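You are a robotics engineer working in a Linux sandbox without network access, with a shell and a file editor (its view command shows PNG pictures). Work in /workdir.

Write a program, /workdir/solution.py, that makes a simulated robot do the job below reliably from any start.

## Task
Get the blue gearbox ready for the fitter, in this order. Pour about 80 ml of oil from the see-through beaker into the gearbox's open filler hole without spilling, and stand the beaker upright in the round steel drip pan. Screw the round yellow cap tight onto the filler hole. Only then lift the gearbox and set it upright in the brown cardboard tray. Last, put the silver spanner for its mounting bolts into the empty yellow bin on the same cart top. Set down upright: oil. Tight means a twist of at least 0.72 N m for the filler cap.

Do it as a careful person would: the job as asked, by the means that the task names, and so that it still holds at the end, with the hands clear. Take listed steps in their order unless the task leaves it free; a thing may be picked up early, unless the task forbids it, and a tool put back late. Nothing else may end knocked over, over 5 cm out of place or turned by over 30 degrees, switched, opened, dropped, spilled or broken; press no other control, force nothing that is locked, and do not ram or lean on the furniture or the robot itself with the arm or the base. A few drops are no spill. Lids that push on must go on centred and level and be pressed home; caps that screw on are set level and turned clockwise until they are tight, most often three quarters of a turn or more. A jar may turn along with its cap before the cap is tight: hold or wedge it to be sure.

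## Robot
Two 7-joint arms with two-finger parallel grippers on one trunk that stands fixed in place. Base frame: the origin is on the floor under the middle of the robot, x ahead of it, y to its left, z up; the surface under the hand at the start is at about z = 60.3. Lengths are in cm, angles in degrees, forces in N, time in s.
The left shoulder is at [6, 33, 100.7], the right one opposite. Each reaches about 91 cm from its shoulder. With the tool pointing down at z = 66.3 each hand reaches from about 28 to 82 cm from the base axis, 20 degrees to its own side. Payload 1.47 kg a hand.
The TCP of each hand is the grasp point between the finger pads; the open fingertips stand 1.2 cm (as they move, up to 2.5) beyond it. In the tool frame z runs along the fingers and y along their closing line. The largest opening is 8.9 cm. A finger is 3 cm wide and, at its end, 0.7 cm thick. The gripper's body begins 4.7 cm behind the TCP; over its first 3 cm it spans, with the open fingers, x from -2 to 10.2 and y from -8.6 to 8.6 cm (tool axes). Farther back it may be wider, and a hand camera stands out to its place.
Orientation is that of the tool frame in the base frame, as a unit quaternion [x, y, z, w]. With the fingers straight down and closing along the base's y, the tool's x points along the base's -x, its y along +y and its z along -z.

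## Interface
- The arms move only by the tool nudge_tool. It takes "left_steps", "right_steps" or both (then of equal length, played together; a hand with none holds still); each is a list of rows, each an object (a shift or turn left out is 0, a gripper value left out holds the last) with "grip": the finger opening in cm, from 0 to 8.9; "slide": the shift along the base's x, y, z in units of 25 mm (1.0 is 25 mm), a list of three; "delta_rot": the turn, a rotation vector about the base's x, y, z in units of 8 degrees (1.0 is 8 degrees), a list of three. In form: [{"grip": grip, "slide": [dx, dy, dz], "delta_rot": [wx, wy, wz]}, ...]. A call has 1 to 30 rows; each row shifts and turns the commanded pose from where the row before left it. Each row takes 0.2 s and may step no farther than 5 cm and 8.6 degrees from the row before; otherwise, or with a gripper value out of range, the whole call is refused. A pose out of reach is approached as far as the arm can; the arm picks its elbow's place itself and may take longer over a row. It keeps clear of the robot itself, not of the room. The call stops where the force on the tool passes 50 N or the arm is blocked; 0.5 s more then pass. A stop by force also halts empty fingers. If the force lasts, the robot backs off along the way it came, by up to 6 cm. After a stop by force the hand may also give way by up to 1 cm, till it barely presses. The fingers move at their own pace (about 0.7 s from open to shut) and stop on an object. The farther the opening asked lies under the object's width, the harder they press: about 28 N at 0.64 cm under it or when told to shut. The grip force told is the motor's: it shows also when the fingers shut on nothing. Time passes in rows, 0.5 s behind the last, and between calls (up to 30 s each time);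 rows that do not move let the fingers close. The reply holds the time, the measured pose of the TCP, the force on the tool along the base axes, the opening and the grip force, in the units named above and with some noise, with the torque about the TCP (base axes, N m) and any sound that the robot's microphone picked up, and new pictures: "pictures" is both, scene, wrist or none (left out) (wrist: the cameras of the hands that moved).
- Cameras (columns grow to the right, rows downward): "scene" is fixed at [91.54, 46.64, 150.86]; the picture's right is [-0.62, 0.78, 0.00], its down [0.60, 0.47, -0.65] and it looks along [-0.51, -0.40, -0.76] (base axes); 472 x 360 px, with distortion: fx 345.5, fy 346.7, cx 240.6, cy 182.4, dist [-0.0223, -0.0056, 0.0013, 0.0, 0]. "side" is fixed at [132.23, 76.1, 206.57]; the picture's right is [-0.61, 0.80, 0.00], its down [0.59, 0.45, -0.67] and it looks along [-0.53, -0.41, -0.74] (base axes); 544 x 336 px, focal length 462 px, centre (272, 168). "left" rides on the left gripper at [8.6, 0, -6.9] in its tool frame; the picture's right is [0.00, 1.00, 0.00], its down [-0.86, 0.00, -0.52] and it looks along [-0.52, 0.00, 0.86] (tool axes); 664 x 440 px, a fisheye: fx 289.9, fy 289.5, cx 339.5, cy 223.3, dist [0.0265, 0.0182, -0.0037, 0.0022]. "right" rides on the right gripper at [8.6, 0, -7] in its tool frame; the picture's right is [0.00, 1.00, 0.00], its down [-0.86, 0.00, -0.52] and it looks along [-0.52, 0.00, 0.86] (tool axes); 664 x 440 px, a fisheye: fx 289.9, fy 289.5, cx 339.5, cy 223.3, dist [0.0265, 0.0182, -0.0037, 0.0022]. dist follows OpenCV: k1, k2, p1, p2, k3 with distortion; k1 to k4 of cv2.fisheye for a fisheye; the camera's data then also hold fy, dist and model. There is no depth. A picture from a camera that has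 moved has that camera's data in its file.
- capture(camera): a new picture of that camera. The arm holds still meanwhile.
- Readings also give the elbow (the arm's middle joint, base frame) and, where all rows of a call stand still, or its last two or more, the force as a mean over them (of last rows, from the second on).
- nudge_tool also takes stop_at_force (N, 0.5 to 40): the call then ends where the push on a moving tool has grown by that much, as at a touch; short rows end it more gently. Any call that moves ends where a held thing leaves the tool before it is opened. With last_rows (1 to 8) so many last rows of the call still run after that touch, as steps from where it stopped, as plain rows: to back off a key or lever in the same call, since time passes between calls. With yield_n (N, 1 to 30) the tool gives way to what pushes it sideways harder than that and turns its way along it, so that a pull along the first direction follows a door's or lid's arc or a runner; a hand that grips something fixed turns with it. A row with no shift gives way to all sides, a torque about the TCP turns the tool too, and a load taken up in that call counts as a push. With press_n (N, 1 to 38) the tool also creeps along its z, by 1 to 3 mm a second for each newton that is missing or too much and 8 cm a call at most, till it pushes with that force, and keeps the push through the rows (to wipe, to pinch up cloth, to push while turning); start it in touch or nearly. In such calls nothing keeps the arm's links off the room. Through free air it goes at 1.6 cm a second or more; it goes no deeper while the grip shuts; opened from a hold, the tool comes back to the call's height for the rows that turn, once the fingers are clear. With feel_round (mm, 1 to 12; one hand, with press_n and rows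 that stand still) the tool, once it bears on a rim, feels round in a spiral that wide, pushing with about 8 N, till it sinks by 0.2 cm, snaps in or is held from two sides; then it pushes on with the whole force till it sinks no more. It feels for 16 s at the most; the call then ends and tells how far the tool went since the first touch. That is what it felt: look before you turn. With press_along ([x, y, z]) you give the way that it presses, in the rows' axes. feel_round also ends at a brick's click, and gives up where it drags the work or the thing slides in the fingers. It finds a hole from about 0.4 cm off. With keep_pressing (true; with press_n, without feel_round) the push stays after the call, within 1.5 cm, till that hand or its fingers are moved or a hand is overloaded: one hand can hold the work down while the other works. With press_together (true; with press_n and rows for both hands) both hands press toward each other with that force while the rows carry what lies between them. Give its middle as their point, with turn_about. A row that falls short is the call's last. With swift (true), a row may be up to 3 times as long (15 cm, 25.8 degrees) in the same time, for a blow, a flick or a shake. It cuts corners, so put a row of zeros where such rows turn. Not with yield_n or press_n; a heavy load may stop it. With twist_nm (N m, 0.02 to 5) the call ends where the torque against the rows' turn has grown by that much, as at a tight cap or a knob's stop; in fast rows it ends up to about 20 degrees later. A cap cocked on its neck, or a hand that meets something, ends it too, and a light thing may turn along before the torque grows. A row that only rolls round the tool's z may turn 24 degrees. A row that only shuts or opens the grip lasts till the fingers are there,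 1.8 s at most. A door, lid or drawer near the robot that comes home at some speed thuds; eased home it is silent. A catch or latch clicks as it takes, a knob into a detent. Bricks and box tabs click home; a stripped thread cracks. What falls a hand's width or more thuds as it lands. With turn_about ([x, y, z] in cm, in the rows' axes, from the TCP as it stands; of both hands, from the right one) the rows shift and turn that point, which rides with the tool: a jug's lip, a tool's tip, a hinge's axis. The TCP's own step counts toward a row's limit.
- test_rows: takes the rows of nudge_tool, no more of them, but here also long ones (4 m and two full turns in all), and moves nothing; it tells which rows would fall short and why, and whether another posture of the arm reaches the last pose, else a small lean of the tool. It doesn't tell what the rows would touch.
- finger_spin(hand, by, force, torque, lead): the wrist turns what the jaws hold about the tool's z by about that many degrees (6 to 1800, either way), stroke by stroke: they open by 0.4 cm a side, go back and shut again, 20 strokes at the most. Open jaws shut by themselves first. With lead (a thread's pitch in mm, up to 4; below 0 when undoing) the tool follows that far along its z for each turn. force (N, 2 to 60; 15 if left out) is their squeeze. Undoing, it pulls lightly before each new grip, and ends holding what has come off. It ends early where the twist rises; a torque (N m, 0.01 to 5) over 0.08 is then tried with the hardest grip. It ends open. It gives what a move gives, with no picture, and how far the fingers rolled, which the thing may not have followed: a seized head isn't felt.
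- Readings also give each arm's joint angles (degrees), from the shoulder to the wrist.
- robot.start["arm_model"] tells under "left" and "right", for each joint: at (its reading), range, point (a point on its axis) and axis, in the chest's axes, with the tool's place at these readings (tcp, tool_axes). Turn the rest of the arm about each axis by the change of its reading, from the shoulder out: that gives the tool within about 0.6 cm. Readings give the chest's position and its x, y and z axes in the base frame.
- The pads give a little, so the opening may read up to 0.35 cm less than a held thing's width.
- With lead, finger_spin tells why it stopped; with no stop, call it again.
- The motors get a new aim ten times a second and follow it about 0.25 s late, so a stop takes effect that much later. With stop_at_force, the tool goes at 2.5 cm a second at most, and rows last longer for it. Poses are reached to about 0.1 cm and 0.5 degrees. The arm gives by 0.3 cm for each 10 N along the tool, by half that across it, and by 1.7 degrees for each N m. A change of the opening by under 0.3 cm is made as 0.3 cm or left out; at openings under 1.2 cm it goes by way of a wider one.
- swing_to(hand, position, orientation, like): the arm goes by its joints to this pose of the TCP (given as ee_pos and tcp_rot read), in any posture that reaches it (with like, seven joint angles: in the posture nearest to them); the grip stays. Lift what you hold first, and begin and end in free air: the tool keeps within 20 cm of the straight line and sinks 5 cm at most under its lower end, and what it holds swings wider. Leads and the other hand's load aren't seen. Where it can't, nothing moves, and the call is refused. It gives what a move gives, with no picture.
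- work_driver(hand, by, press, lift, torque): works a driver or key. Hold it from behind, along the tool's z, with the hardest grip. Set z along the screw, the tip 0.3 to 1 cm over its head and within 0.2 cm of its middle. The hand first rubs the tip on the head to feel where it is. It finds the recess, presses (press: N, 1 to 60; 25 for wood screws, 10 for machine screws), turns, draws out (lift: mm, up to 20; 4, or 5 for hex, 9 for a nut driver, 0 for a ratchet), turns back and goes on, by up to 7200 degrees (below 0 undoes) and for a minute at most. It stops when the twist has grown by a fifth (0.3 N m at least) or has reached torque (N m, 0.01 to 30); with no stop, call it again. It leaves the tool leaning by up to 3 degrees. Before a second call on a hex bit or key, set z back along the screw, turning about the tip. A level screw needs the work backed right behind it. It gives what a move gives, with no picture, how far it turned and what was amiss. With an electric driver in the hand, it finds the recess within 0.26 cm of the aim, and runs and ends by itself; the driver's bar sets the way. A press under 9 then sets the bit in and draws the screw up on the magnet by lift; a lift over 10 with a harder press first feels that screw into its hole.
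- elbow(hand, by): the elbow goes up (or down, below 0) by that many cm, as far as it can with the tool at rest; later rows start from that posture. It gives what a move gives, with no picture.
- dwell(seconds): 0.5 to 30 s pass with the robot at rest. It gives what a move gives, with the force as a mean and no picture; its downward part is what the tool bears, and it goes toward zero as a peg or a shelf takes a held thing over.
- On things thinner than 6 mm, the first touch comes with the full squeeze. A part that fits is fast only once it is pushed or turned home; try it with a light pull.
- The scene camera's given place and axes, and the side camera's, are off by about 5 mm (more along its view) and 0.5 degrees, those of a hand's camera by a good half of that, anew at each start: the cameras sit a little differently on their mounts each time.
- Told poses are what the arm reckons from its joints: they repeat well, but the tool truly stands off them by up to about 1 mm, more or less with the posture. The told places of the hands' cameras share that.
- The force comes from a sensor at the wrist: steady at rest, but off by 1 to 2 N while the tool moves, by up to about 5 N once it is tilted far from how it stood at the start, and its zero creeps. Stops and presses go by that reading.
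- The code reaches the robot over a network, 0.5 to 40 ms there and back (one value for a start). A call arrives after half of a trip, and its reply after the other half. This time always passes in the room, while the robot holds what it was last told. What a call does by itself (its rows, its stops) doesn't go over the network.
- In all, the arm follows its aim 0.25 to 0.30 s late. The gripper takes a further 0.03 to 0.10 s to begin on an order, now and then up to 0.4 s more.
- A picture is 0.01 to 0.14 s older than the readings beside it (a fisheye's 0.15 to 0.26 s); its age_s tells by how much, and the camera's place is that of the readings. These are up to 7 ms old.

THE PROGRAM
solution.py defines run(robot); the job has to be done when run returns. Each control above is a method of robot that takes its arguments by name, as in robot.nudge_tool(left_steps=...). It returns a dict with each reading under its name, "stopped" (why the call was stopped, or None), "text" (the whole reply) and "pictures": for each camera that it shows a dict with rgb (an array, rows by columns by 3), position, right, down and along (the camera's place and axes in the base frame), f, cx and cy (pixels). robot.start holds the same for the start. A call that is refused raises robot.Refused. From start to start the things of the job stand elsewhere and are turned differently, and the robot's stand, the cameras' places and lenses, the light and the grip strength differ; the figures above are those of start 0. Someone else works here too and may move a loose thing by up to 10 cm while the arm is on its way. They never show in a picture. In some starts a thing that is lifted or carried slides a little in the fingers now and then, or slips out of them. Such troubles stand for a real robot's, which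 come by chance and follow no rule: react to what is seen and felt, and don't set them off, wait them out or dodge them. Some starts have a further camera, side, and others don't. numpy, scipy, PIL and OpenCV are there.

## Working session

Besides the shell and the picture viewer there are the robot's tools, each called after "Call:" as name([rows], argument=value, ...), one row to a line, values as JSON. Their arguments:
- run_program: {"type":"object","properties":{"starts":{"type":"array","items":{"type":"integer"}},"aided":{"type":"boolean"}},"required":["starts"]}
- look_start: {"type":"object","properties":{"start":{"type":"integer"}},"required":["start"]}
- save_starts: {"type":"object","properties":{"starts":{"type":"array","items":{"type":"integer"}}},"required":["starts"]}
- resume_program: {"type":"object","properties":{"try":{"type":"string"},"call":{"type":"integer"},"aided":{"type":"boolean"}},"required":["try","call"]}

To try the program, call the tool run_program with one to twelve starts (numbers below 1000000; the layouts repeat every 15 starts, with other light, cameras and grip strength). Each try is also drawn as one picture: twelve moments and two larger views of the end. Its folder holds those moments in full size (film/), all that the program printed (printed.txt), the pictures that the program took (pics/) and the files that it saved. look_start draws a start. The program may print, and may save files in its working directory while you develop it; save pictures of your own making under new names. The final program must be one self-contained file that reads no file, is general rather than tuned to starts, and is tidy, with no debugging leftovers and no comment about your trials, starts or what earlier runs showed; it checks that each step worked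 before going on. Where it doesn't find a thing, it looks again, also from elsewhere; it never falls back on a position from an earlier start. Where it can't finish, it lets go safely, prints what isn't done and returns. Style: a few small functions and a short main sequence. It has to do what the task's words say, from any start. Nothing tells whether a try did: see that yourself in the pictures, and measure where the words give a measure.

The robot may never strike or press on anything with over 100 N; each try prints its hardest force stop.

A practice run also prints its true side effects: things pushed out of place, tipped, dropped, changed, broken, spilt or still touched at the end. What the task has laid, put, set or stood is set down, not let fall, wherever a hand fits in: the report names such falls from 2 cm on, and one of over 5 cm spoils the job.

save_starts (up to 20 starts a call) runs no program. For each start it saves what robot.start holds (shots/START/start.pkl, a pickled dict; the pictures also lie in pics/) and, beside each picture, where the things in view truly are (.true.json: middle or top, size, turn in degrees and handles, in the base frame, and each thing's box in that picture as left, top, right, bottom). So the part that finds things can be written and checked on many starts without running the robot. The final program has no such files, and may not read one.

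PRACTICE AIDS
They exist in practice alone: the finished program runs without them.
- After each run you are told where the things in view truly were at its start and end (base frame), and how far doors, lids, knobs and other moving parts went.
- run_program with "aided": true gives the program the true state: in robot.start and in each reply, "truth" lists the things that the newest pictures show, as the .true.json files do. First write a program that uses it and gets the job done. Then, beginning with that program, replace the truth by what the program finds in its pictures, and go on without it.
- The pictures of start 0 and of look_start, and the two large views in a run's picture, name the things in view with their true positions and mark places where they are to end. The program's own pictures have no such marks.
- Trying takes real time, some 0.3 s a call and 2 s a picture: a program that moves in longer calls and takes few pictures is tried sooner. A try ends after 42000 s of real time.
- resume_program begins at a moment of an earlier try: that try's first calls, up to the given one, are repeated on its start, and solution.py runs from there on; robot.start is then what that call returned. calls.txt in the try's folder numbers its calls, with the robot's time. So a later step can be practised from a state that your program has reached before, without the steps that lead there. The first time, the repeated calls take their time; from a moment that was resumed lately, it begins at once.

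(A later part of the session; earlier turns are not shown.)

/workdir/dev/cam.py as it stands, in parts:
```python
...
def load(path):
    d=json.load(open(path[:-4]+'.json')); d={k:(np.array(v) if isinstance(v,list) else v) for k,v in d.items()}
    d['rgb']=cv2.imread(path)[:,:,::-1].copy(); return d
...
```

```bash
cd /workdir; cat dev/m3.py dev/m4.py dev/t_rim.py; python3 - <<'E'
import pickle,numpy as np
T=pickle.load(open('dev/truths.pkl','rb'))
for k,v in (T.items() if isinstance(T,dict) else enumerate(T)):
    print(k,{n:np.round(p,1).tolist() for n,p in v.items()})
E
cat runs/006_start0/calls.txt | head -70; cat runs/008_start2/printed.txt | head -80
```

```text
from m1 import *
V={int(f.split('/')[-1][:3]):load(f) for f in glob.glob('runs/005_start0/pics/*left.png')}
def polar(c,ctr,r0,r1,fix=None,n=180):
    r=np.arange(r0,r1,.01); a=np.arange(n)*2*np.pi/n
    P=np.array(ctr)+r[:,None,None]*np.stack([np.cos(a),np.sin(a),0*a],-1)[None]
    return np.nan_to_num(sample(c['rgb'].astype(float),project(c,P,fix)))
def fit(v,c,r,kind,sign,fix,free='xyz',reaches=(8,4,2,2),rf=None):
    x=np.array(c,float)
    for reach in reaches:
        rr=rf(x[2]) if rf else r
        uv,nn,g=edges(V[v],circle(x,rr,120),x,kind,sign,fix,reach); ok=(g>3)&(uv[:,1]<385)
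        f=lambda x:((project(V[v],circle(x,rf(x[2]) if rf else r,120),fix)-uv)*nn).sum(1)[ok]
        o=least_squares(f,x,loss='cauchy',f_scale=.5); x=o.x
    return x,np.median(abs(o.fun))
fix=np.zeros(6)
rin=lambda z0:(lambda z:3.4-(z0-z)*.4/12)
for v,z in ((35,72.3),(37,72.3),(40,72.3),(43,72.3),(106,72.7),(108,72.7),(101,72.7)):
    c=[49.2,-.55] if v<50 else [25.3,26.7]
    print(v,'rim',*fit(v,c+[z],3.6,'lum',0,fix),'oil',*fit(v,c+[67 if v<50 else 63.7],0,'lum',1,fix,rf=rin(z)))
print(46,*fit(46,[49.2,-.55,85.6],3.6,'lum',0,fix),*fit(46,[49.2,-.55,80.3],0,'lum',1,fix,rf=rin(85.6)),'tcp 49.2,-.55,84.19')
print(48,*fit(48,[31.23,-1.84,84.9],3.6,'lum',0,fix),*fit(48,[31.23,-1.84,79.6],0,'lum',1,fix,rf=rin(84.9)),'tcp 31.23 -1.84 83.62')
print(95,*fit(95,[31.17,-1.9,84.6],3.6,'lum',0,fix),*fit(95,[31.17,-1.9,75.6],0,'lum',1,fix,rf=rin(84.6)),'tcp 31.17 -1.9  83.63')
print(99,*fit(99,[25.03,26.7,86.8],3.6,'lum',0,fix),*fit(99,[25.03,26.7,77.8],0,'lum',1,fix,rf=rin(86.8)),'tcp 25.03 26.7  85.99')
for v in (52,55,58,65,88,92): print(v,'hole',*fit(v,[29.76,-5.76,72.06],2.345,'lum',1,fix))
from m1 import *
fs=sorted(glob.glob('runs/006_start0/pics/*right.png'))[1:]
fix=np.load('dev/fix0.npy'); ims=[]
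for f in [fs[0],fs[1],fs[3],fs[5]]:
    c=load(f); a=np.arange(-12,12,.05); b=np.arange(28,-4,-.05)
    Z,X=np.meshgrid(84+b,56+a,indexing='ij')
    uv=project(c,np.stack([X,np.full_like(X,30),Z],-1),fix).astype(np.float32)
    o=cv2.remap(c['rgb'],uv[...,0],uv[...,1],cv2.INTER_CUBIC)[:,:,::-1]; o=(255*(o/255.)**.55).astype(np.uint8).copy()
    for k in range(0,640,40): o[k,::4]=(0,0,255) if k!=560 else (0,255,0)
    for k in range(0,480,40): o[::4,k]=(0,0,255) if k!=240 else (0,255,0)
    ims.append(o)
for f in fs[6:14]:
    ims.append(cv2.imread(f)[120:440,100:580])
mont([np.vstack([ims[i],ims[4+i],ims[8+i]]) for i in range(4)],4,'v/a.png')
from t_cal import *
import cam
M=pickle.load(open('/workdir/dev/mounts.pkl','rb'))
ims=[]
for k in (37,40,43,68,95,101):
    c=cam.load(f'/workdir/runs/005_start0/pics/{k:03d}_left.png'); 
    ims.append(cv2.resize(c['rgb'][205:400,225:450,::-1],None,fx=2.8,fy=2.8,interpolation=cv2.INTER_CUBIC))
    if k in (37,40):
        v=View(c,M[0,'left'])
        x,sh=fit_outline([v],lambda p:(ring(p[2],72.3,p[0],p[1],48),None),[49.2,-.6,3.55],[1,1,1],(5,3,2)); print(x,sh)
        rs=np.arange(1.6,3.9,.04); pr=np.array([np.nanmedian(v.sample(v.pixels(ring(r,72.3,x[0],x[1],96)[:,0])),0) for r in rs])
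        for r,p in zip(rs,pr):
            if r>3.25 or (k==40 and 1.8<r<2.35): print(round(r,2),p)
mont(ims,3,'/workdir/v/a.png',1)
0 {'beaker': [49.2, -0.6, 167.0], 'gearbox': [29.8, -5.7, -124.0], 'spanner': [42.0, 22.0, 90.0], 'bin': [65.4, 30.6, -90.0], 'pan': [25.1, 26.7, 8.0], 'cap': [50.0, -20.4, -90.0], 'tray': [66.8, 1.7, 85.0]}
1 {'beaker': [42.4, 8.6, -176.0], 'gearbox': [45.4, -4.9, 175.0], 'spanner': [42.5, 29.0, 97.0], 'bin': [72.4, 31.7, -163.0], 'cap': [51.4, -23.0, -90.0], 'pan': [30.4, 19.0, -90.0], 'tray': [72.9, -2.5, 76.0]}
2 {'beaker': [55.0, -3.4, 110.0], 'gearbox': [36.2, -11.9, -82.0], 'spanner': [49.9, 19.3, 60.0], 'bin': [78.7, 22.4, 1.0], 'cap': [58.1, -28.0, -90.0], 'pan': [31.0, 27.6, 129.0], 'tray': [76.0, -10.1, 84.0]}
3 {'beaker': [72.3, 22.2, -15.0], 'gearbox': [36.2, 2.7, -1.0], 'spanner': [47.1, 36.5, 1.0], 'bin': [75.4, 37.9, -90.0], 'pan': [37.6, 26.9, -88.0], 'cap': [60.0, -13.1, -90.0], 'tray': [64.6, 2.6, 180.0]}
4 {'beaker': [51.1, 5.7, -124.0], 'gearbox': [27.5, -6.3, -18.0], 'spanner': [46.7, 25.8, 94.0], 'bin': [71.5, 28.0, -90.0], 'cap': [56.1, -23.0, -90.0], 'pan': [27.8, 34.6, -106.0], 'tray': [73.1, -8.0, -90.0]}
5 {'beaker': [55.0, 16.7, -90.0], 'gearbox': [50.1, -3.6, 80.0], 'spanner': [45.0, 24.8, -102.0], 'bin': [70.4, 32.7, -90.0], 'cap': [55.0, -18.3, -90.0], 'tray': [76.1, 2.1, 66.0], 'pan': [31.5, 31.6, -71.0]}
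6 {'beaker': [61.6, 8.0, 84.0], 'gearbox': [48.5, -6.8, 165.0], 'spanner': [52.5, 13.6, 95.0], 'bin': [80.0, 30.3, -174.0], 'pan': [35.4, 14.0, 90.0], 'cap': [65.7, -18.0, -90.0], 'tray': [81.1, 1.2, 179.0]}
7 {'beaker': [80.2, 19.1, 3.0], 'gearbox': [35.3, -4.0, -170.0], 'spanner': [39.4, 14.3, 17.0], 'bin': [68.4, 34.8, -93.0], 'cap': [58.7, -18.0, -90.0], 'pan': [31.5, 40.3, -137.0], 'tray': [77.2, -11.6, 103.0]}
8 {'beaker': [65.4, 11.7, 43.0], 'gearbox': [40.0, -19.5, -47.0], 'spanner': [45.9, 19.2, 175.0], 'bin': [76.9, 28.0, -90.0], 'cap': [61.5, -23.0, -90.0], 'tray': [78.5, -8.0, -90.0], 'pan': [33.8, 29.7, -83.0]}
9 {'beaker': [47.5, 14.3, -7.0], 'gearbox': [46.4, -3.9, -177.0], 'spanner': [46.1, 30.0, 76.0], 'bin': [73.1, 24.1, -44.0], 'cap': [51.9, -23.0, -90.0], 'pan': [30.9, 19.0, -90.0], 'tray': [67.3, -14.9, -87.0]}
10 {'beaker': [43.3, 17.2, -90.0], 'gearbox': [37.6, -10.8, 56.0], 'spanner': [54.8, 25.8, -114.0], 'bin': [75.4, 17.3, 168.0], 'cap': [55.0, -24.7, -90.0], 'pan': [30.2, 26.3, -1.0], 'tray': [74.1, -22.3, -176.0]}
11 {'beaker': [56.9, 35.4, -167.0], 'gearbox': [35.8, -15.8, 2.0], 'spanner': [45.7, 21.0, -104.0], 'bin': [75.8, 28.6, -8.0], 'cap': [55.0, -16.6, -90.0], 'pan': [30.9, 21.2, 56.0], 'tray': [72.5, -9.4, -99.0]}
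12 {'beaker': [66.7, 3.5, 9.0], 'gearbox': [42.3, -21.7, 179.0], 'spanner': [57.5, 22.4, 76.0], 'bin': [80.4, 23.0, -90.0], 'cap': [65.0, -28.0, -90.0], 'pan': [39.0, 16.8, 12.0], 'tray': [82.0, -13.0, -90.0]}
13 {'beaker': [53.9, 14.4, 3.0], 'gearbox': [33.7, -4.2, -112.0], 'spanner': [46.1, 37.0, 144.0], 'bin': [70.4, 34.7, -90.0], 'pan': [32.0, 20.8, -166.0], 'cap': [55.0, -16.3, -90.0], 'tray': [76.7, 6.5, 0.0]}
14 {'beaker': [55.4, 6.4, -81.0], 'gearbox': [35.8, -9.4, -127.0], 'spanner': [36.6, 40.1, -13.0], 'bin': [70.4, 37.4, -90.0], 'pan': [29.9, 16.3, -2.0], 'cap': [55.0, -13.6, -90.0], 'tray': [76.5, 2.5, 93.0]}
1 2.4 s swing_to
2 5.5 s swing_to
3 6.3 s nudge_tool
4 7.4 s nudge_tool
5 7.4 s capture
6 8.4 s nudge_tool
7 9.6 s nudge_tool
8 9.6 s capture
9 10.8 s nudge_tool
10 11.9 s nudge_tool
11 11.9 s capture
12 12.9 s nudge_tool
13 14.1 s nudge_tool
14 14.1 s capture
15 17.7 s nudge_tool
16 17.7 s capture
17 19.1 s nudge_tool
18 20.2 s nudge_tool
19 20.2 s capture
20 21.9 s nudge_tool
21 26.7 s swing_to
22 28.9 s nudge_tool
23 28.9 s capture
24 29.9 s nudge_tool
25 31.0 s nudge_tool
26 33.8 s nudge_tool
27 34.5 s nudge_tool
28 35.7 s nudge_tool
29 39.3 s nudge_tool
30 40.2 s nudge_tool
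31 41.6 s nudge_tool
32 43.7 s nudge_tool
33 44.5 s nudge_tool
34 45.9 s nudge_tool
35 47.0 s nudge_tool
36 48.8 s nudge_tool
37 48.8 s capture
38 50.5 s nudge_tool
39 50.5 s capture
40 52.5 s nudge_tool
41 52.5 s capture
42 59.1 s nudge_tool
43 61.3 s nudge_tool
44 61.3 s capture
45 63.0 s nudge_tool
46 63.1 s capture
47 65.2 s nudge_tool
48 65.2 s capture
49 67.0 s nudge_tool
50 67.0 s capture
51 68.8 s nudge_tool
52 70.5 s nudge_tool
53 72.3 s nudge_tool
54 72.3 s capture
55 74.1 s nudge_tool
56 75.8 s nudge_tool
57 77.6 s nudge_tool
58 77.6 s capture
59 79.6 s nudge_tool
60 81.3 s nudge_tool
61 83.1 s nudge_tool
62 83.1 s capture
63 84.9 s nudge_tool
64 86.7 s nudge_tool
65 86.7 s capture
[ 36.23 -11.9   66.8 ]
 left t 9.5 [35.14 -4.14 67.15] [-81.76 -45.09 179.83] F [-0.3, 0.3, -0.1] T [-0.03, -0.05, 0.05] w 6.01 0.0 q [160.2, -75.6, -123.2, 142.8, 16.3, -35.2, -97.9]
 right t 14.8 [ 37.14 -18.52  66.79] [ 97.77 -45.35 179.92] F [0.1, 0.3, 0.1] T [-0.04, 0.02, 0.01] w 8.01 0.0 q [28.5, 35.3, -23.7, 140.9, 87.2, 58.8, -172.6]
-- (0, 0, 0) 0 {'press_n': 32, 'press_together': True} chest axes: [[1.0, 0.0, 0.0002], [0.0, 1.0, -0.0001], [-0.0002, 0.0001, 1.0]]
 left t 16.9 [35.38 -5.41 66.9 ] [-81.41 -44.11 179.32] F [-6.4, 34.9, 8.6] T [-0.1, 0.0, -0.17] w 6.4 17.3 q [163.7, -74.6, -123.2, 140.2, 18.6, -34.4, -96.8]
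 right t 16.9 [ 36.98 -17.45  66.74] [ 97.19 -44.19 179.97] F [2.2, -28.5, 0.0] T [-0.02, 0.17, 0.34] w 8.32 17.1 q [30.0, 34.5, -22.5, 141.5, 89.3, 56.6, -171.6]
-- (0, 0, 0) 0 {'press_n': 32, 'press_together': True} chest axes: [[1.0, 0.0, 0.0002], [0.0, 1.0, -0.0001], [-0.0002, 0.0001, 1.0]]
 left t 18.5 [35.39 -5.46 66.88] [-81.41 -44.11 179.32] F [-6.4, 35.0, 8.5] T [-0.09, -0.02, -0.17] w 6.4 17.5 q [163.8, -74.7, -123.2, 140.1, 18.6, -34.4, -96.8]
 right t 18.5 [ 36.98 -17.46  66.74] [  96.98  -44.19 -179.95] F [2.8, -28.9, 0.4] T [-0.01, 0.41, 0.38] w 8.37 17.6 q [30.0, 34.5, -22.5, 141.5, 89.3, 56.6, -171.5]
-- (0, 0, 2) 0 {'press_n': 32, 'press_together': True} chest axes: [[1.0, 0.0, -0.0003], [0.0, 1.0, 0.0001], [0.0003, -0.0001, 1.0]]
 left t 21.0 [35.31 -5.51 67.96] [-81.02 -43.03 178.9 ] F [-5.3, 31.7, -8.4] T [0.23, 0.16, -0.37] w 6.4 16.9 q [164.5, -71.1, -122.1, 140.9, 21.5, -33.2, -95.6]
 right t 21.0 [ 36.93 -17.44  68.33] [  96.6   -43.41 -179.49] F [5.5, -31.3, -13.9] T [-0.27, -0.02, 0.25] w 8.37 17.7 q [31.1, 30.4, -23.3, 143.4, 87.1, 54.9, -168.5]
 left t 26.6 [35.32 -5.51 67.95] [-81.02 -43.03 178.9 ] F [-5.5, 32.0, -8.6] T [0.2, 0.13, -0.35] w 6.4 17.5 q [164.5, -71.1, -122.1, 140.9, 21.5, -33.2, -95.6]
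 right t 26.6 [ 36.94 -17.43  68.34] [  96.5   -43.44 -179.45] F [5.6, -31.3, -13.8] T [-0.25, 0.01, 0.25] w 8.37 18.0 q [31.1, 30.4, -23.3, 143.4, 87.1, 54.9, -168.5]
-- (0, 0, 6) 0 {'press_n': 32, 'press_together': True} chest axes: [[1.0, 0.0, -0.0002], [0.0, 1.0, 0.0001], [0.0002, -0.0001, 1.0]]
 left t 29.1 [35.34 -5.39 74.01] [-81.02 -43.03 178.9 ] F [-5.4, 31.7, -9.4] T [0.25, 0.07, -0.24] w 6.4 16.7 q [161.2, -59.0, -114.8, 145.8, 28.3, -28.4, -91.5]
 right t 29.1 [ 36.93 -17.33  74.31] [  96.54  -43.78 -179.31] F [4.6, -30.6, -13.1] T [-0.22, 0.0, 0.22] w 8.37 17.9 q [32.5, 16.7, -26.0, 148.2, 76.9, 52.9, -158.3]
-- (0, 0, 0) 20 {'press_n': 32, 'press_together': True} chest axes: [[1.0, 0.0, -0.0003], [0.0, 1.0, 0.0001], [0.0003, -0.0001, 1.0]]
 left t 32.1 [33.19 -6.24 73.92] [-60.12 -42.61 179.15] F [-7.9, 35.7, -9.1] T [0.0, 0.44, 0.41] w 6.45 17.4 q [173.9, -69.5, -113.7, 146.3, 32.2, -59.6, -76.2]
 right t 32.1 [ 39.   -16.8   74.43] [117.96 -43.59 179.92] F [7.5, -34.6, -13.2] T [-0.17, -0.31, 0.86] w 8.37 18.0 q [31.1, 24.6, -25.1, 134.7, 59.7, 62.5, -159.7]
-- (0, 0, 0) -20 {'press_n': 32, 'press_together': True} chest axes: [[1.0, 0.0, -0.0002], [0.0, 1.0, 0.0001], [0.0002, -0.0001, 1.0]]
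 left t 35.0 [35.31 -5.5  74.  ] [-80.81 -42.9  178.57] F [-4.9, 31.1, -8.9] T [0.32, 0.11, -0.32] w 6.45 17.8 q [161.6, -58.4, -115.3, 145.8, 27.4, -27.9, -90.1]
 right t 35.0 [ 36.9  -17.46  74.29] [  96.66  -43.84 -179.62] F [5.5, -31.3, -13.3] T [-0.22, 0.11, 0.27] w 8.4 18.1 q [31.1, 16.4, -24.6, 148.5, 77.0, 52.4, -158.6]
-- (6, 0, 0) 0 {'press_n': 32, 'press_together': True} chest axes: [[1.0, 0.0, -0.0003], [0.0, 1.0, 0.0001], [0.0003, -0.0001, 1.0]]
 left t 40.0 [41.45 -5.6  74.02] [-80.9  -43.08 178.58] F [-5.9, 32.0, -8.5] T [0.17, 0.09, -0.47] w 6.45 17.8 q [161.9, -55.5, -119.3, 136.9, 26.8, -16.9, -91.2]
 right t 40.0 [ 43.03 -17.54  74.32] [  96.52  -43.48 -179.72] F [6.2, -31.0, -14.1] T [-0.28, 0.05, 0.26] w 8.4 18.5 q [28.6, 23.5, -24.3, 137.2, 74.1, 56.0, -154.0]
-- (0, 0, -6.5) 0 {'press_n': 32, 'press_together': True} chest axes: [[1.0, 0.0, -0.0003], [0.0, 1.0, 0.0001], [0.0003, -0.0001, 1.0]]
 left t 42.6 [41.44 -5.61 67.39] [-80.91 -42.93 178.6 ] F [-6.2, 30.6, -8.4] T [0.22, 0.08, -0.43] w 6.45 17.8 q [165.4, -67.7, -125.5, 132.0, 20.8, -22.0, -94.5]
 right t 42.6 [ 42.97 -17.55  67.8 ] [  96.51  -43.33 -179.71] F [6.2, -30.1, -13.7] T [-0.23, 0.03, 0.22] w 8.4 18.2 q [25.7, 35.8, -20.3, 132.4, 82.3, 55.7, -162.8]
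-- (0, 0, -1.8) 0 {'press_n': 32, 'press_together': True} chest axes: [[1.0, 0.0, 0.0004], [0.0, 1.0, -0.0001], [-0.0004, 0.0001, 1.0]]
 left t 45.3 [41.5  -5.8  66.82] [-81.67 -44.64 179.56] F [-7.9, 32.8, 12.6] T [-0.28, -0.03, -0.28] w 6.47 18.9 q [164.1, -71.2, -125.4, 131.5, 17.8, -23.4, -95.6]
 right t 45.3 [ 43.06 -17.64  66.77] [ 97.13 -44.29 179.9 ] F [0.8, -30.0, 6.3] T [0.11, 0.11, 0.26] w 8.53 18.0 q [24.3, 38.3, -19.6, 130.9, 83.2, 56.9, -164.8]
 left t 47.6 [41.33 -4.67 66.63] [ -81.81  -44.85 -179.87] F [-1.2, 12.8, 0.9] T [-0.01, 0.01, 0.04] w 6.16 15.1 q [161.8, -72.0, -125.4, 133.3, 16.1, -24.5, -96.2]
   NOTE stopped in row 1 (left hand): the held thing left the tool; the commanded pose is now the measured one
 right t 49.9 [ 43.03 -17.58  66.58] [  98.12  -45.66 -179.63] F [1.0, 0.0, -0.4] T [-0.04, 0.0, -0.06] w 8.01 0.8 q [23.0, 39.5, -19.1, 129.7, 81.7, 58.7, -165.3]
```

View /workdir/start0/pics/000_side.png

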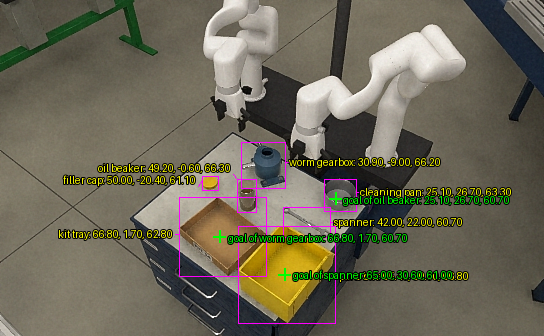

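```bash
cd /workdir; cat dev/e3.py; cut -c1-220 runs/005_start0/printed.txt | head -70; echo; cut -c1-230 runs/007_start0/printed.txt | tail -32
```

```text
def run(robot):
    R=Arm(robot,'right'); L=Arm(robot,'left')
    b=np.array([49.2,-0.55,72.3]); g=np.array([29.76,-5.76,72.06]); pan=np.array([25.1,26.7,60.7])
    L.swing([50,22,90],-90,0); L.say('swung')
    R.swing([50,-8,93],90,75); R.say('swung')
    for gr in (8.9,6.4,3.0,1.2):
        L.grip(gr); L.go(hold=2); R.pic()
    L.grip(8.9); L.go(None,0,0,hold=2); R.pic()
    for gr in (6.4,3.0,1.2):
        L.grip(gr); L.go(hold=2); R.pic()
    L.grip(8.9)
    R.go([42,-36,84],120,80); R.say()
    A=45; yaw=-50
    tcp=b-[0,0,2.0]
    L.go(tcp+[0,0,12],yaw,A,hold=2); L.say(); L.pic()
    L.go(tcp+[0,0,5],hold=2); L.pic()
    L.go(tcp,step=1.5,hold=2); L.say(); L.pic()
    L.grip(6.0); L.go(hold=2); L.say(); L.pic()
    L.go(tcp+[0,0,14],step=2,hold=4); L.say(); L.pic()
    yaw=-110
    lip=frame(0,A).T@np.array([3.5,0,2.0])
    u=Rz(yaw)@[1,0,0]
    def pose(th):
        h=max(1.0+2.2/np.tan(np.radians(max(th,10))), 12*np.cos(np.radians(th))-4.5)
        Q=frame(yaw,A-th); return g-0.7*u+[0,0,h]-Q@lip,Q
    L.go(pose(0)[0],yaw,A,step=2,turn=5,hold=3); L.say(); L.pic(); R.pic()
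    th=0
    for to in (30,45,52,56,58,60,62,64,66):
        n=int(np.ceil((to-th)/(3 if to<50 else 0.7)))
        L.follow([pose(t) for t in np.linspace(th,to,n+1)[1:]]); th=to
        L.say(to); L.pic(); R.pic()
    for i in range(3):
        L.r=robot.dwell(seconds=2); L.say(); L.pic(); R.pic()
    L.follow([pose(t) for t in np.linspace(th,45,8)[1:]],hold=3); L.pic(); R.pic()
    L.follow([pose(t) for t in np.linspace(45,0,12)[1:]],hold=5); L.say(); L.pic(); R.pic()
    L.go([pan[0],pan[1],86],-170,A,step=2.5,turn=5,hold=2); L.say(); L.pic()
    L.go([pan[0],pan[1],71.5],step=2); L.say(); L.pic()
    L.go([pan[0],pan[1],70],step=.2,stop_at_force=3); L.say()
    L.grip(8.9); L.go(hold=2); L.pic()
    L.go([pan[0],pan[1],84],hold=2); L.say(); L.pic()
    L.go([40,35,90],-90,0)
    R.go([36,-14,86],120,20); R.go(g+[2,-3,6],120,31,hold=2); R.pic()
    R.go([45,-25,90],90,0)
swung left t 2.2 [49.99 22.03 89.9 ] [-90.     0.   179.84] F [-0.2, 0.1, 0.4] T [-0.01, -0.01, 0.0] w 8.88 0.0 q [23.0, 1.7, -9.1, 126.7, 0.3, 51.6, -76.2]
swung right t 4.7 [49.98 -7.99 93.02] [  89.31  -75.   -179.37] F [2.2, 0.5, 0.9] T [-0.13, 0.03, 0.34] w 8.88 0.1 q [-18.8, 15.7, 24.3, 128.5, 80.4, 70.1, -140.7]
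 right t 29.2 [ 42.04 -35.93  84.05] [121.27 -79.9  178.93] F [2.6, -0.2, 0.2] T [-0.03, 0.01, 0.33] w 8.88 0.0 q [-36.0, 45.1, 9.5, 98.3, 30.3, 108.9, -156.1]
 left t 32.2 [49.22 -0.64 82.3 ] [-49.94 -44.7  179.8 ] F [-0.4, 0.7, 0.2] T [-0.03, -0.02, 0.02] w 8.88 0.0 q [-9.1, 30.4, 46.9, 142.5, 9.5, -27.3, -35.1]
 left t 35.5 [49.23 -0.51 70.34] [-50.06 -45.26 179.83] F [-0.4, 0.7, 0.1] T [-0.03, -0.03, 0.03] w 8.88 0.1 q [-0.5, 54.6, 35.5, 134.5, 3.1, -42.1, -41.2]
 left t 38.4 [49.22 -0.54 70.35] [-49.56 -45.12 179.96] F [-0.4, 0.5, 0.3] T [-0.04, -0.1, 0.03] w 6.8 27.7 q [0.1, 54.4, 35.3, 134.4, 4.0, -42.4, -41.1]
 left t 41.2 [49.2  -0.55 84.19] [ -50.08  -45.03 -179.99] F [-0.2, 0.6, -2.0] T [0.0, 0.0, 0.02] w 6.8 28.0 q [-12.0, 26.8, 49.5, 143.4, 8.3, -24.7, -32.6]
 left t 44.8 [31.23 -1.84 83.62] [-110.54  -44.78 -179.55] F [-0.1, 0.4, -2.3] T [0.0, 0.01, 0.05] w 6.8 27.9 q [-50.2, 54.0, 79.4, 149.9, -29.5, 16.2, -60.6]
30 left t 47.4 [31.41 -1.28 78.06] [-109.76  -15.23  179.68] F [0.2, 0.2, -2.0] T [-0.08, 0.06, 0.01] w 6.8 27.3 q [-22.6, 28.0, 66.1, 143.0, -30.0, 22.4, -42.7]
45 left t 49.0 [31.39 -1.47 77.01] [-109.95   -0.2  -179.72] F [-0.1, 0.1, -2.1] T [-0.12, 0.02, 0.01] w 6.8 27.7 q [-3.3, 24.2, 54.7, 136.0, -36.2, 34.5, -30.2]
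52 left t 51.6 [31.22 -1.67 76.48] [-110.07    7.25 -179.97] F [0.0, 0.1, -2.0] T [-0.13, 0.04, 0.0] w 6.8 28.1 q [5.1, 26.1, 50.5, 131.3, -39.8, 43.1, -24.5]
56 left t 53.4 [31.2  -1.68 76.35] [-110.15   11.18  179.83] F [0.3, -0.2, -2.0] T [-0.1, 0.08, 0.0] w 6.8 28.3 q [9.0, 27.3, 48.8, 128.8, -41.2, 47.9, -22.2]
58 left t 54.6 [31.21 -1.76 76.29] [-110.     12.93  179.94] F [-0.1, 0.1, -1.8] T [-0.15, 0.03, -0.01] w 6.8 28.2 q [10.7, 28.0, 48.1, 127.4, -41.7, 50.0, -21.2]
60 left t 55.9 [31.16 -1.83 76.37] [-109.95   14.95 -179.91] F [0.1, 0.1, -1.6] T [-0.15, 0.06, -0.01] w 6.8 28.2 q [12.7, 28.5, 47.3, 126.1, -42.4, 52.5, -19.9]
62 left t 57.1 [31.17 -1.88 76.49] [-109.91   17.09 -179.95] F [0.1, 0.1, -1.5] T [-0.13, 0.05, 0.0] w 6.8 28.0 q [14.7, 29.4, 46.6, 124.4, -42.7, 55.5, -19.1]
64 left t 58.3 [31.13 -1.99 76.36] [-109.98   18.84  179.99] F [0.1, -0.1, -1.4] T [-0.12, 0.05, -0.01] w 6.8 28.1 q [16.5, 30.3, 45.9, 123.1, -43.2, 57.6, -18.2]
66 left t 59.5 [31.16 -2.05 76.45] [-110.27   20.97 -179.86] F [0.0, -0.1, -1.3] T [-0.12, 0.04, -0.01] w 6.8 27.8 q [18.4, 31.2, 45.2, 121.5, -43.9, 60.4, -17.6]
 left t 62.0 [31.16 -2.04 76.45] [-110.27   20.97 -179.86] F [0.1, 0.0, -1.1] T [-0.13, 0.06, -0.01] w 6.8 27.9 q [18.4, 31.1, 45.2, 121.5, -43.9, 60.4, -17.6]
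 left t 64.6 [31.16 -2.04 76.45] [-110.27   20.97 -179.86] F [0.0, -0.1, -1.1] T [-0.11, 0.04, -0.01] w 6.8 27.6 q [18.4, 31.1, 45.2, 121.5, -43.9, 60.4, -17.6]
 left t 67.2 [31.16 -2.04 76.45] [-110.27   20.97 -179.86] F [0.0, -0.1, -1.0] T [-0.12, 0.04, -0.01] w 6.8 27.8 q [18.4, 31.1, 45.2, 121.5, -43.9, 60.4, -17.6]
 left t 73.6 [31.17 -1.9  83.63] [-109.82  -44.7  -179.95] F [0.0, 0.4, -1.2] T [0.02, 0.01, 0.05] w 6.8 27.8 q [-49.9, 52.6, 79.8, 150.3, -26.2, 15.5, -62.3]
 left t 77.0 [25.03 26.7  85.99] [-169.94  -45.6   179.75] F [0.3, -0.1, -1.4] T [0.02, 0.06, -0.03] w 6.8 27.6 q [-85.1, 67.0, 94.5, 141.8, -31.4, 96.3, -118.2]
 left t 79.2 [25.11 26.69 71.63] [-170.24  -45.36 -179.85] F [-0.3, -0.2, 3.6] T [-0.08, 0.3, -0.02] w 6.8 27.3 q [-74.6, 71.4, 68.6, 140.6, -50.6, 81.5, -121.2]
   NOTE stopped in row 2 (left hand): the force on the tool changed by as much as was asked; the commanded pose now lies on the row's line, as far along as the tool got
 left t 80.1 [25.12 26.69 71.65] [-170.15  -44.94  179.9 ] F [-0.2, -0.4, 1.2] T [-0.04, 0.19, -0.03] w 6.8 28.4 q [-74.6, 71.1, 68.7, 140.8, -50.8, 81.3, -121.0]
 left t 84.0 [25.07 26.71 84.  ] [-169.96  -45.1  -179.95] F [0.2, -0.1, 0.0] T [0.02, 0.06, -0.03] w 8.88 0.1 q [-84.6, 66.4, 91.3, 142.8, -33.8, 93.3, -119.5]

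grip right t 94.9 [29.73 -5.7  72.53] [ 149.84    0.06 -179.78] F [-2.0, -2.3, 1.6] T [0.06, 0.0, -0.01] w 6.36 28.1 q [23.1, 14.6, 22.3, 150.3, -19.5, 17.2, -86.3]
pressed right t 96.7 [29.73 -5.69 72.51] [ 149.73    0.2  -179.7 ] F [-7.2, -8.5, 23.7] T [-0.16, 0.16, -0.08] w 6.36 28.2 q [23.2, 14.7, 22.2, 150.1, -19.8, 17.5, -86.0]
0 right t 97.9 [29.74 -5.68 72.49] [ 139.04    0.23 -179.72] F [-5.6, -8.4, 22.4] T [-0.35, 0.18, 0.52] w 6.36 28.1 q [25.4, 14.5, 20.3, 150.2, -17.9, 17.2, -76.7]
1 right t 99.0 [29.75 -5.66 72.46] [ 136.21    0.45 -179.81] F [-5.3, -8.8, 22.3] T [-0.27, 0.26, 0.64] w 6.36 27.6 q [26.5, 14.5, 19.4, 150.3, -17.9, 17.0, -73.7]
2 right t 100.3 [29.78 -5.63 72.41] [ 133.33    0.15 -179.94] F [-5.0, -7.7, 21.7] T [-0.3, 0.11, 0.67] w 6.32 27.9 q [27.0, 14.6, 18.9, 150.3, -17.4, 16.7, -71.4]
3 right t 101.5 [29.82 -5.62 72.32] [130.31   0.1  179.95] F [-4.7, -8.4, 24.0] T [-0.15, 0.13, 0.76] w 6.32 27.1 q [27.6, 14.7, 18.2, 150.3, -17.1, 16.2, -68.7]
4 right t 102.6 [29.82 -5.52 72.27] [127.18   0.05 179.85] F [-3.6, -8.5, 23.2] T [-0.04, 0.2, 0.72] w 6.32 26.6 q [28.4, 14.9, 17.5, 150.2, -16.6, 16.1, -65.8]
5 right t 103.8 [29.83 -5.49 72.22] [124.82   0.35 179.69] F [-5.8, -7.2, 25.3] T [-0.19, 0.11, 0.88] w 6.32 27.0 q [29.6, 14.9, 16.5, 150.2, -17.0, 15.9, -63.0]
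6 right t 105.0 [29.89 -5.46 72.12] [121.85   0.13 179.53] F [-4.5, -5.2, 23.5] T [-0.16, 0.19, 0.86] w 6.36 27.5 q [30.0, 15.1, 16.1, 150.2, -16.2, 15.5, -60.7]
7 right t 106.1 [29.94 -5.41 72.05] [118.5    0.2  179.88] F [-3.8, -5.8, 23.7] T [-0.16, 0.23, 0.7] w 6.36 27.5 q [30.8, 15.3, 15.4, 149.8, -15.6, 15.9, -57.8]
8 right t 107.3 [30.02 -5.34 72.03] [115.58   0.26 179.97] F [-2.3, -5.3, 25.4] T [-0.19, 0.41, 0.81] w 6.36 27.0 q [31.5, 15.5, 14.8, 149.5, -15.1, 16.2, -55.3]
9 right t 108.4 [30.04 -5.35 72.02] [112.68   0.03 179.84] F [-1.0, -5.1, 25.4] T [-0.3, 0.57, 0.89] w 6.36 28.1 q [31.7, 15.4, 14.5, 149.6, -14.3, 15.9, -53.1]
10 right t 109.6 [30.06 -5.32 72.02] [109.38  -0.16 179.97] F [-1.8, -4.3, 24.1] T [-0.21, 0.33, 0.8] w 6.36 27.8 q [32.2, 15.4, 14.2, 149.7, -13.3, 15.7, -50.7]
11 right t 110.8 [30.07 -5.29 72.04] [106.51   0.   180.  ] F [-1.8, -3.9, 24.4] T [-0.24, 0.35, 0.78] w 6.36 27.8 q [33.1, 15.4, 13.4, 149.6, -13.0, 15.8, -48.0]
12 right t 111.9 [30.07 -5.28 72.03] [103.32  -0.16 179.98] F [-1.8, -4.6, 24.0] T [-0.15, 0.4, 0.76] w 6.36 28.5 q [33.6, 15.4, 13.0, 149.6, -12.1, 15.6, -45.5]
13 right t 113.1 [30.07 -5.23 72.  ] [100.39  -0.16 179.99] F [-0.4, -3.3, 22.8] T [-0.19, 0.37, 0.66] w 6.36 27.0 q [34.4, 15.4, 12.3, 149.6, -11.7, 15.6, -42.9]
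14 right t 114.3 [30.07 -5.22 72.  ] [ 97.22  -0.16 179.99] F [-2.3, -1.4, 22.1] T [-0.14, 0.22, 0.6] w 6.36 28.1 q [35.3, 15.4, 11.6, 149.5, -11.1, 15.7, -40.0]
15 right t 115.4 [30.08 -5.21 71.99] [ 94.21  -0.16 179.99] F [-0.5, -3.4, 23.2] T [-0.18, 0.42, 0.58] w 6.36 27.9 q [35.9, 15.4, 11.1, 149.6, -10.4, 15.5, -37.5]
16 right t 116.6 [30.09 -5.21 71.98] [ 91.62   0.   180.  ] F [-0.3, -4.5, 25.6] T [-0.18, 0.51, 0.78] w 6.32 27.8 q [36.8, 15.3, 10.3, 149.5, -10.2, 15.6, -35.0]
17 right t 117.8 [30.1  -5.2  72.01] [ 88.7   -0.49 179.84] F [-0.9, -2.8, 23.3] T [-0.01, 0.51, 0.85] w 6.32 26.9 q [37.1, 15.2, 10.1, 149.8, -9.3, 15.0, -32.9]
18 right t 118.9 [30.11 -5.21 72.02] [ 85.7   -0.33 179.85] F [-1.3, -4.0, 25.7] T [0.0, 0.58, 0.97] w 6.28 27.9 q [37.9, 15.2, 9.4, 149.7, -8.9, 15.1, -30.2]
19 right t 120.1 [30.11 -5.14 72.03] [ 83.03  -0.49 179.87] F [0.3, -3.3, 24.6] T [0.02, 0.54, 1.09] w 6.32 27.6 q [38.5, 15.1, 8.9, 149.8, -8.3, 14.9, -28.0]
relax right t 121.1 [30.11 -5.13 72.03] [ 83.03  -0.49 179.87] F [-1.3, -1.2, 21.6] T [0.11, 0.35, -0.02] w 6.32 27.8 q [38.5, 15.1, 8.9, 149.8, -8.2, 14.9, -28.0]
unload right t 121.8 [30.1  -5.14 72.04] [ 83.11  -0.5  179.87] F [2.7, 4.0, 4.9] T [0.17, 0.21, -0.01] w 6.32 27.0 q [38.6, 15.1, 8.9, 149.9, -8.2, 14.9, -28.0]
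grip right t 125.9 [29.88 -6.22 72.39] [ 82.29   0.78 179.46] F [6.7, -3.2, 5.0] T [0.09, -0.08, -0.07] w 6.32 28.2 q [39.3, 13.3, 7.7, 151.2, -9.5, 16.1, -26.4]
lift right t 129.3 [29.31 -5.85 75.72] [  83.35    0.35 -179.53] F [-0.4, -0.4, -21.5] T [0.09, -0.13, -0.01] w 6.32 27.2 q [36.4, 6.3, 12.4, 151.7, -3.1, 22.9, -31.8]
lift right t 132.9 [29.79 -5.73 85.97] [  83.19    0.26 -179.77] F [0.3, -0.3, -21.6] T [0.08, -0.07, 0.01] w 6.32 26.9 q [36.3, -11.0, 12.7, 147.7, 3.5, 43.5, -37.0]
 right t 143.4 [29.71 -5.7  86.05] [  83.35    0.26 -179.77] F [0.5, -0.2, -21.1] T [0.04, 0.01, 0.0] w 6.32 27.0 q [36.3, -11.1, 12.8, 147.6, 3.5, 43.6, -37.0]
 right t 148.7 [ 55.11 -10.1   86.04] [  23.07   -0.02 -179.89] F [0.2, 0.1, -21.5] T [-0.08, 0.02, 0.0] w 6.36 27.8 q [23.9, 20.3, 1.2, 108.8, -0.5, 50.9, 2.2]
 right t 153.9 [29.71 -5.69 86.01] [  82.71   -0.23 -179.74] F [-0.2, -0.3, -21.3] T [-0.02, -0.05, 0.0] w 6.36 28.3 q [34.7, -11.5, 14.4, 148.1, 4.5, 43.0, -37.1]
   NOTE stopped in row 12 (right hand): the force on the tool changed by as much as was asked; the commanded pose now lies on the row's line, as far along as the tool got
down right t 159.8 [29.75 -5.71 73.1 ] [  83.03    0.02 -179.68] F [0.1, 0.0, -21.3] T [0.0, -0.13, 0.0] w 6.36 27.5 q [34.2, 12.4, 13.0, 150.9, -8.5, 17.4, -27.9]
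```

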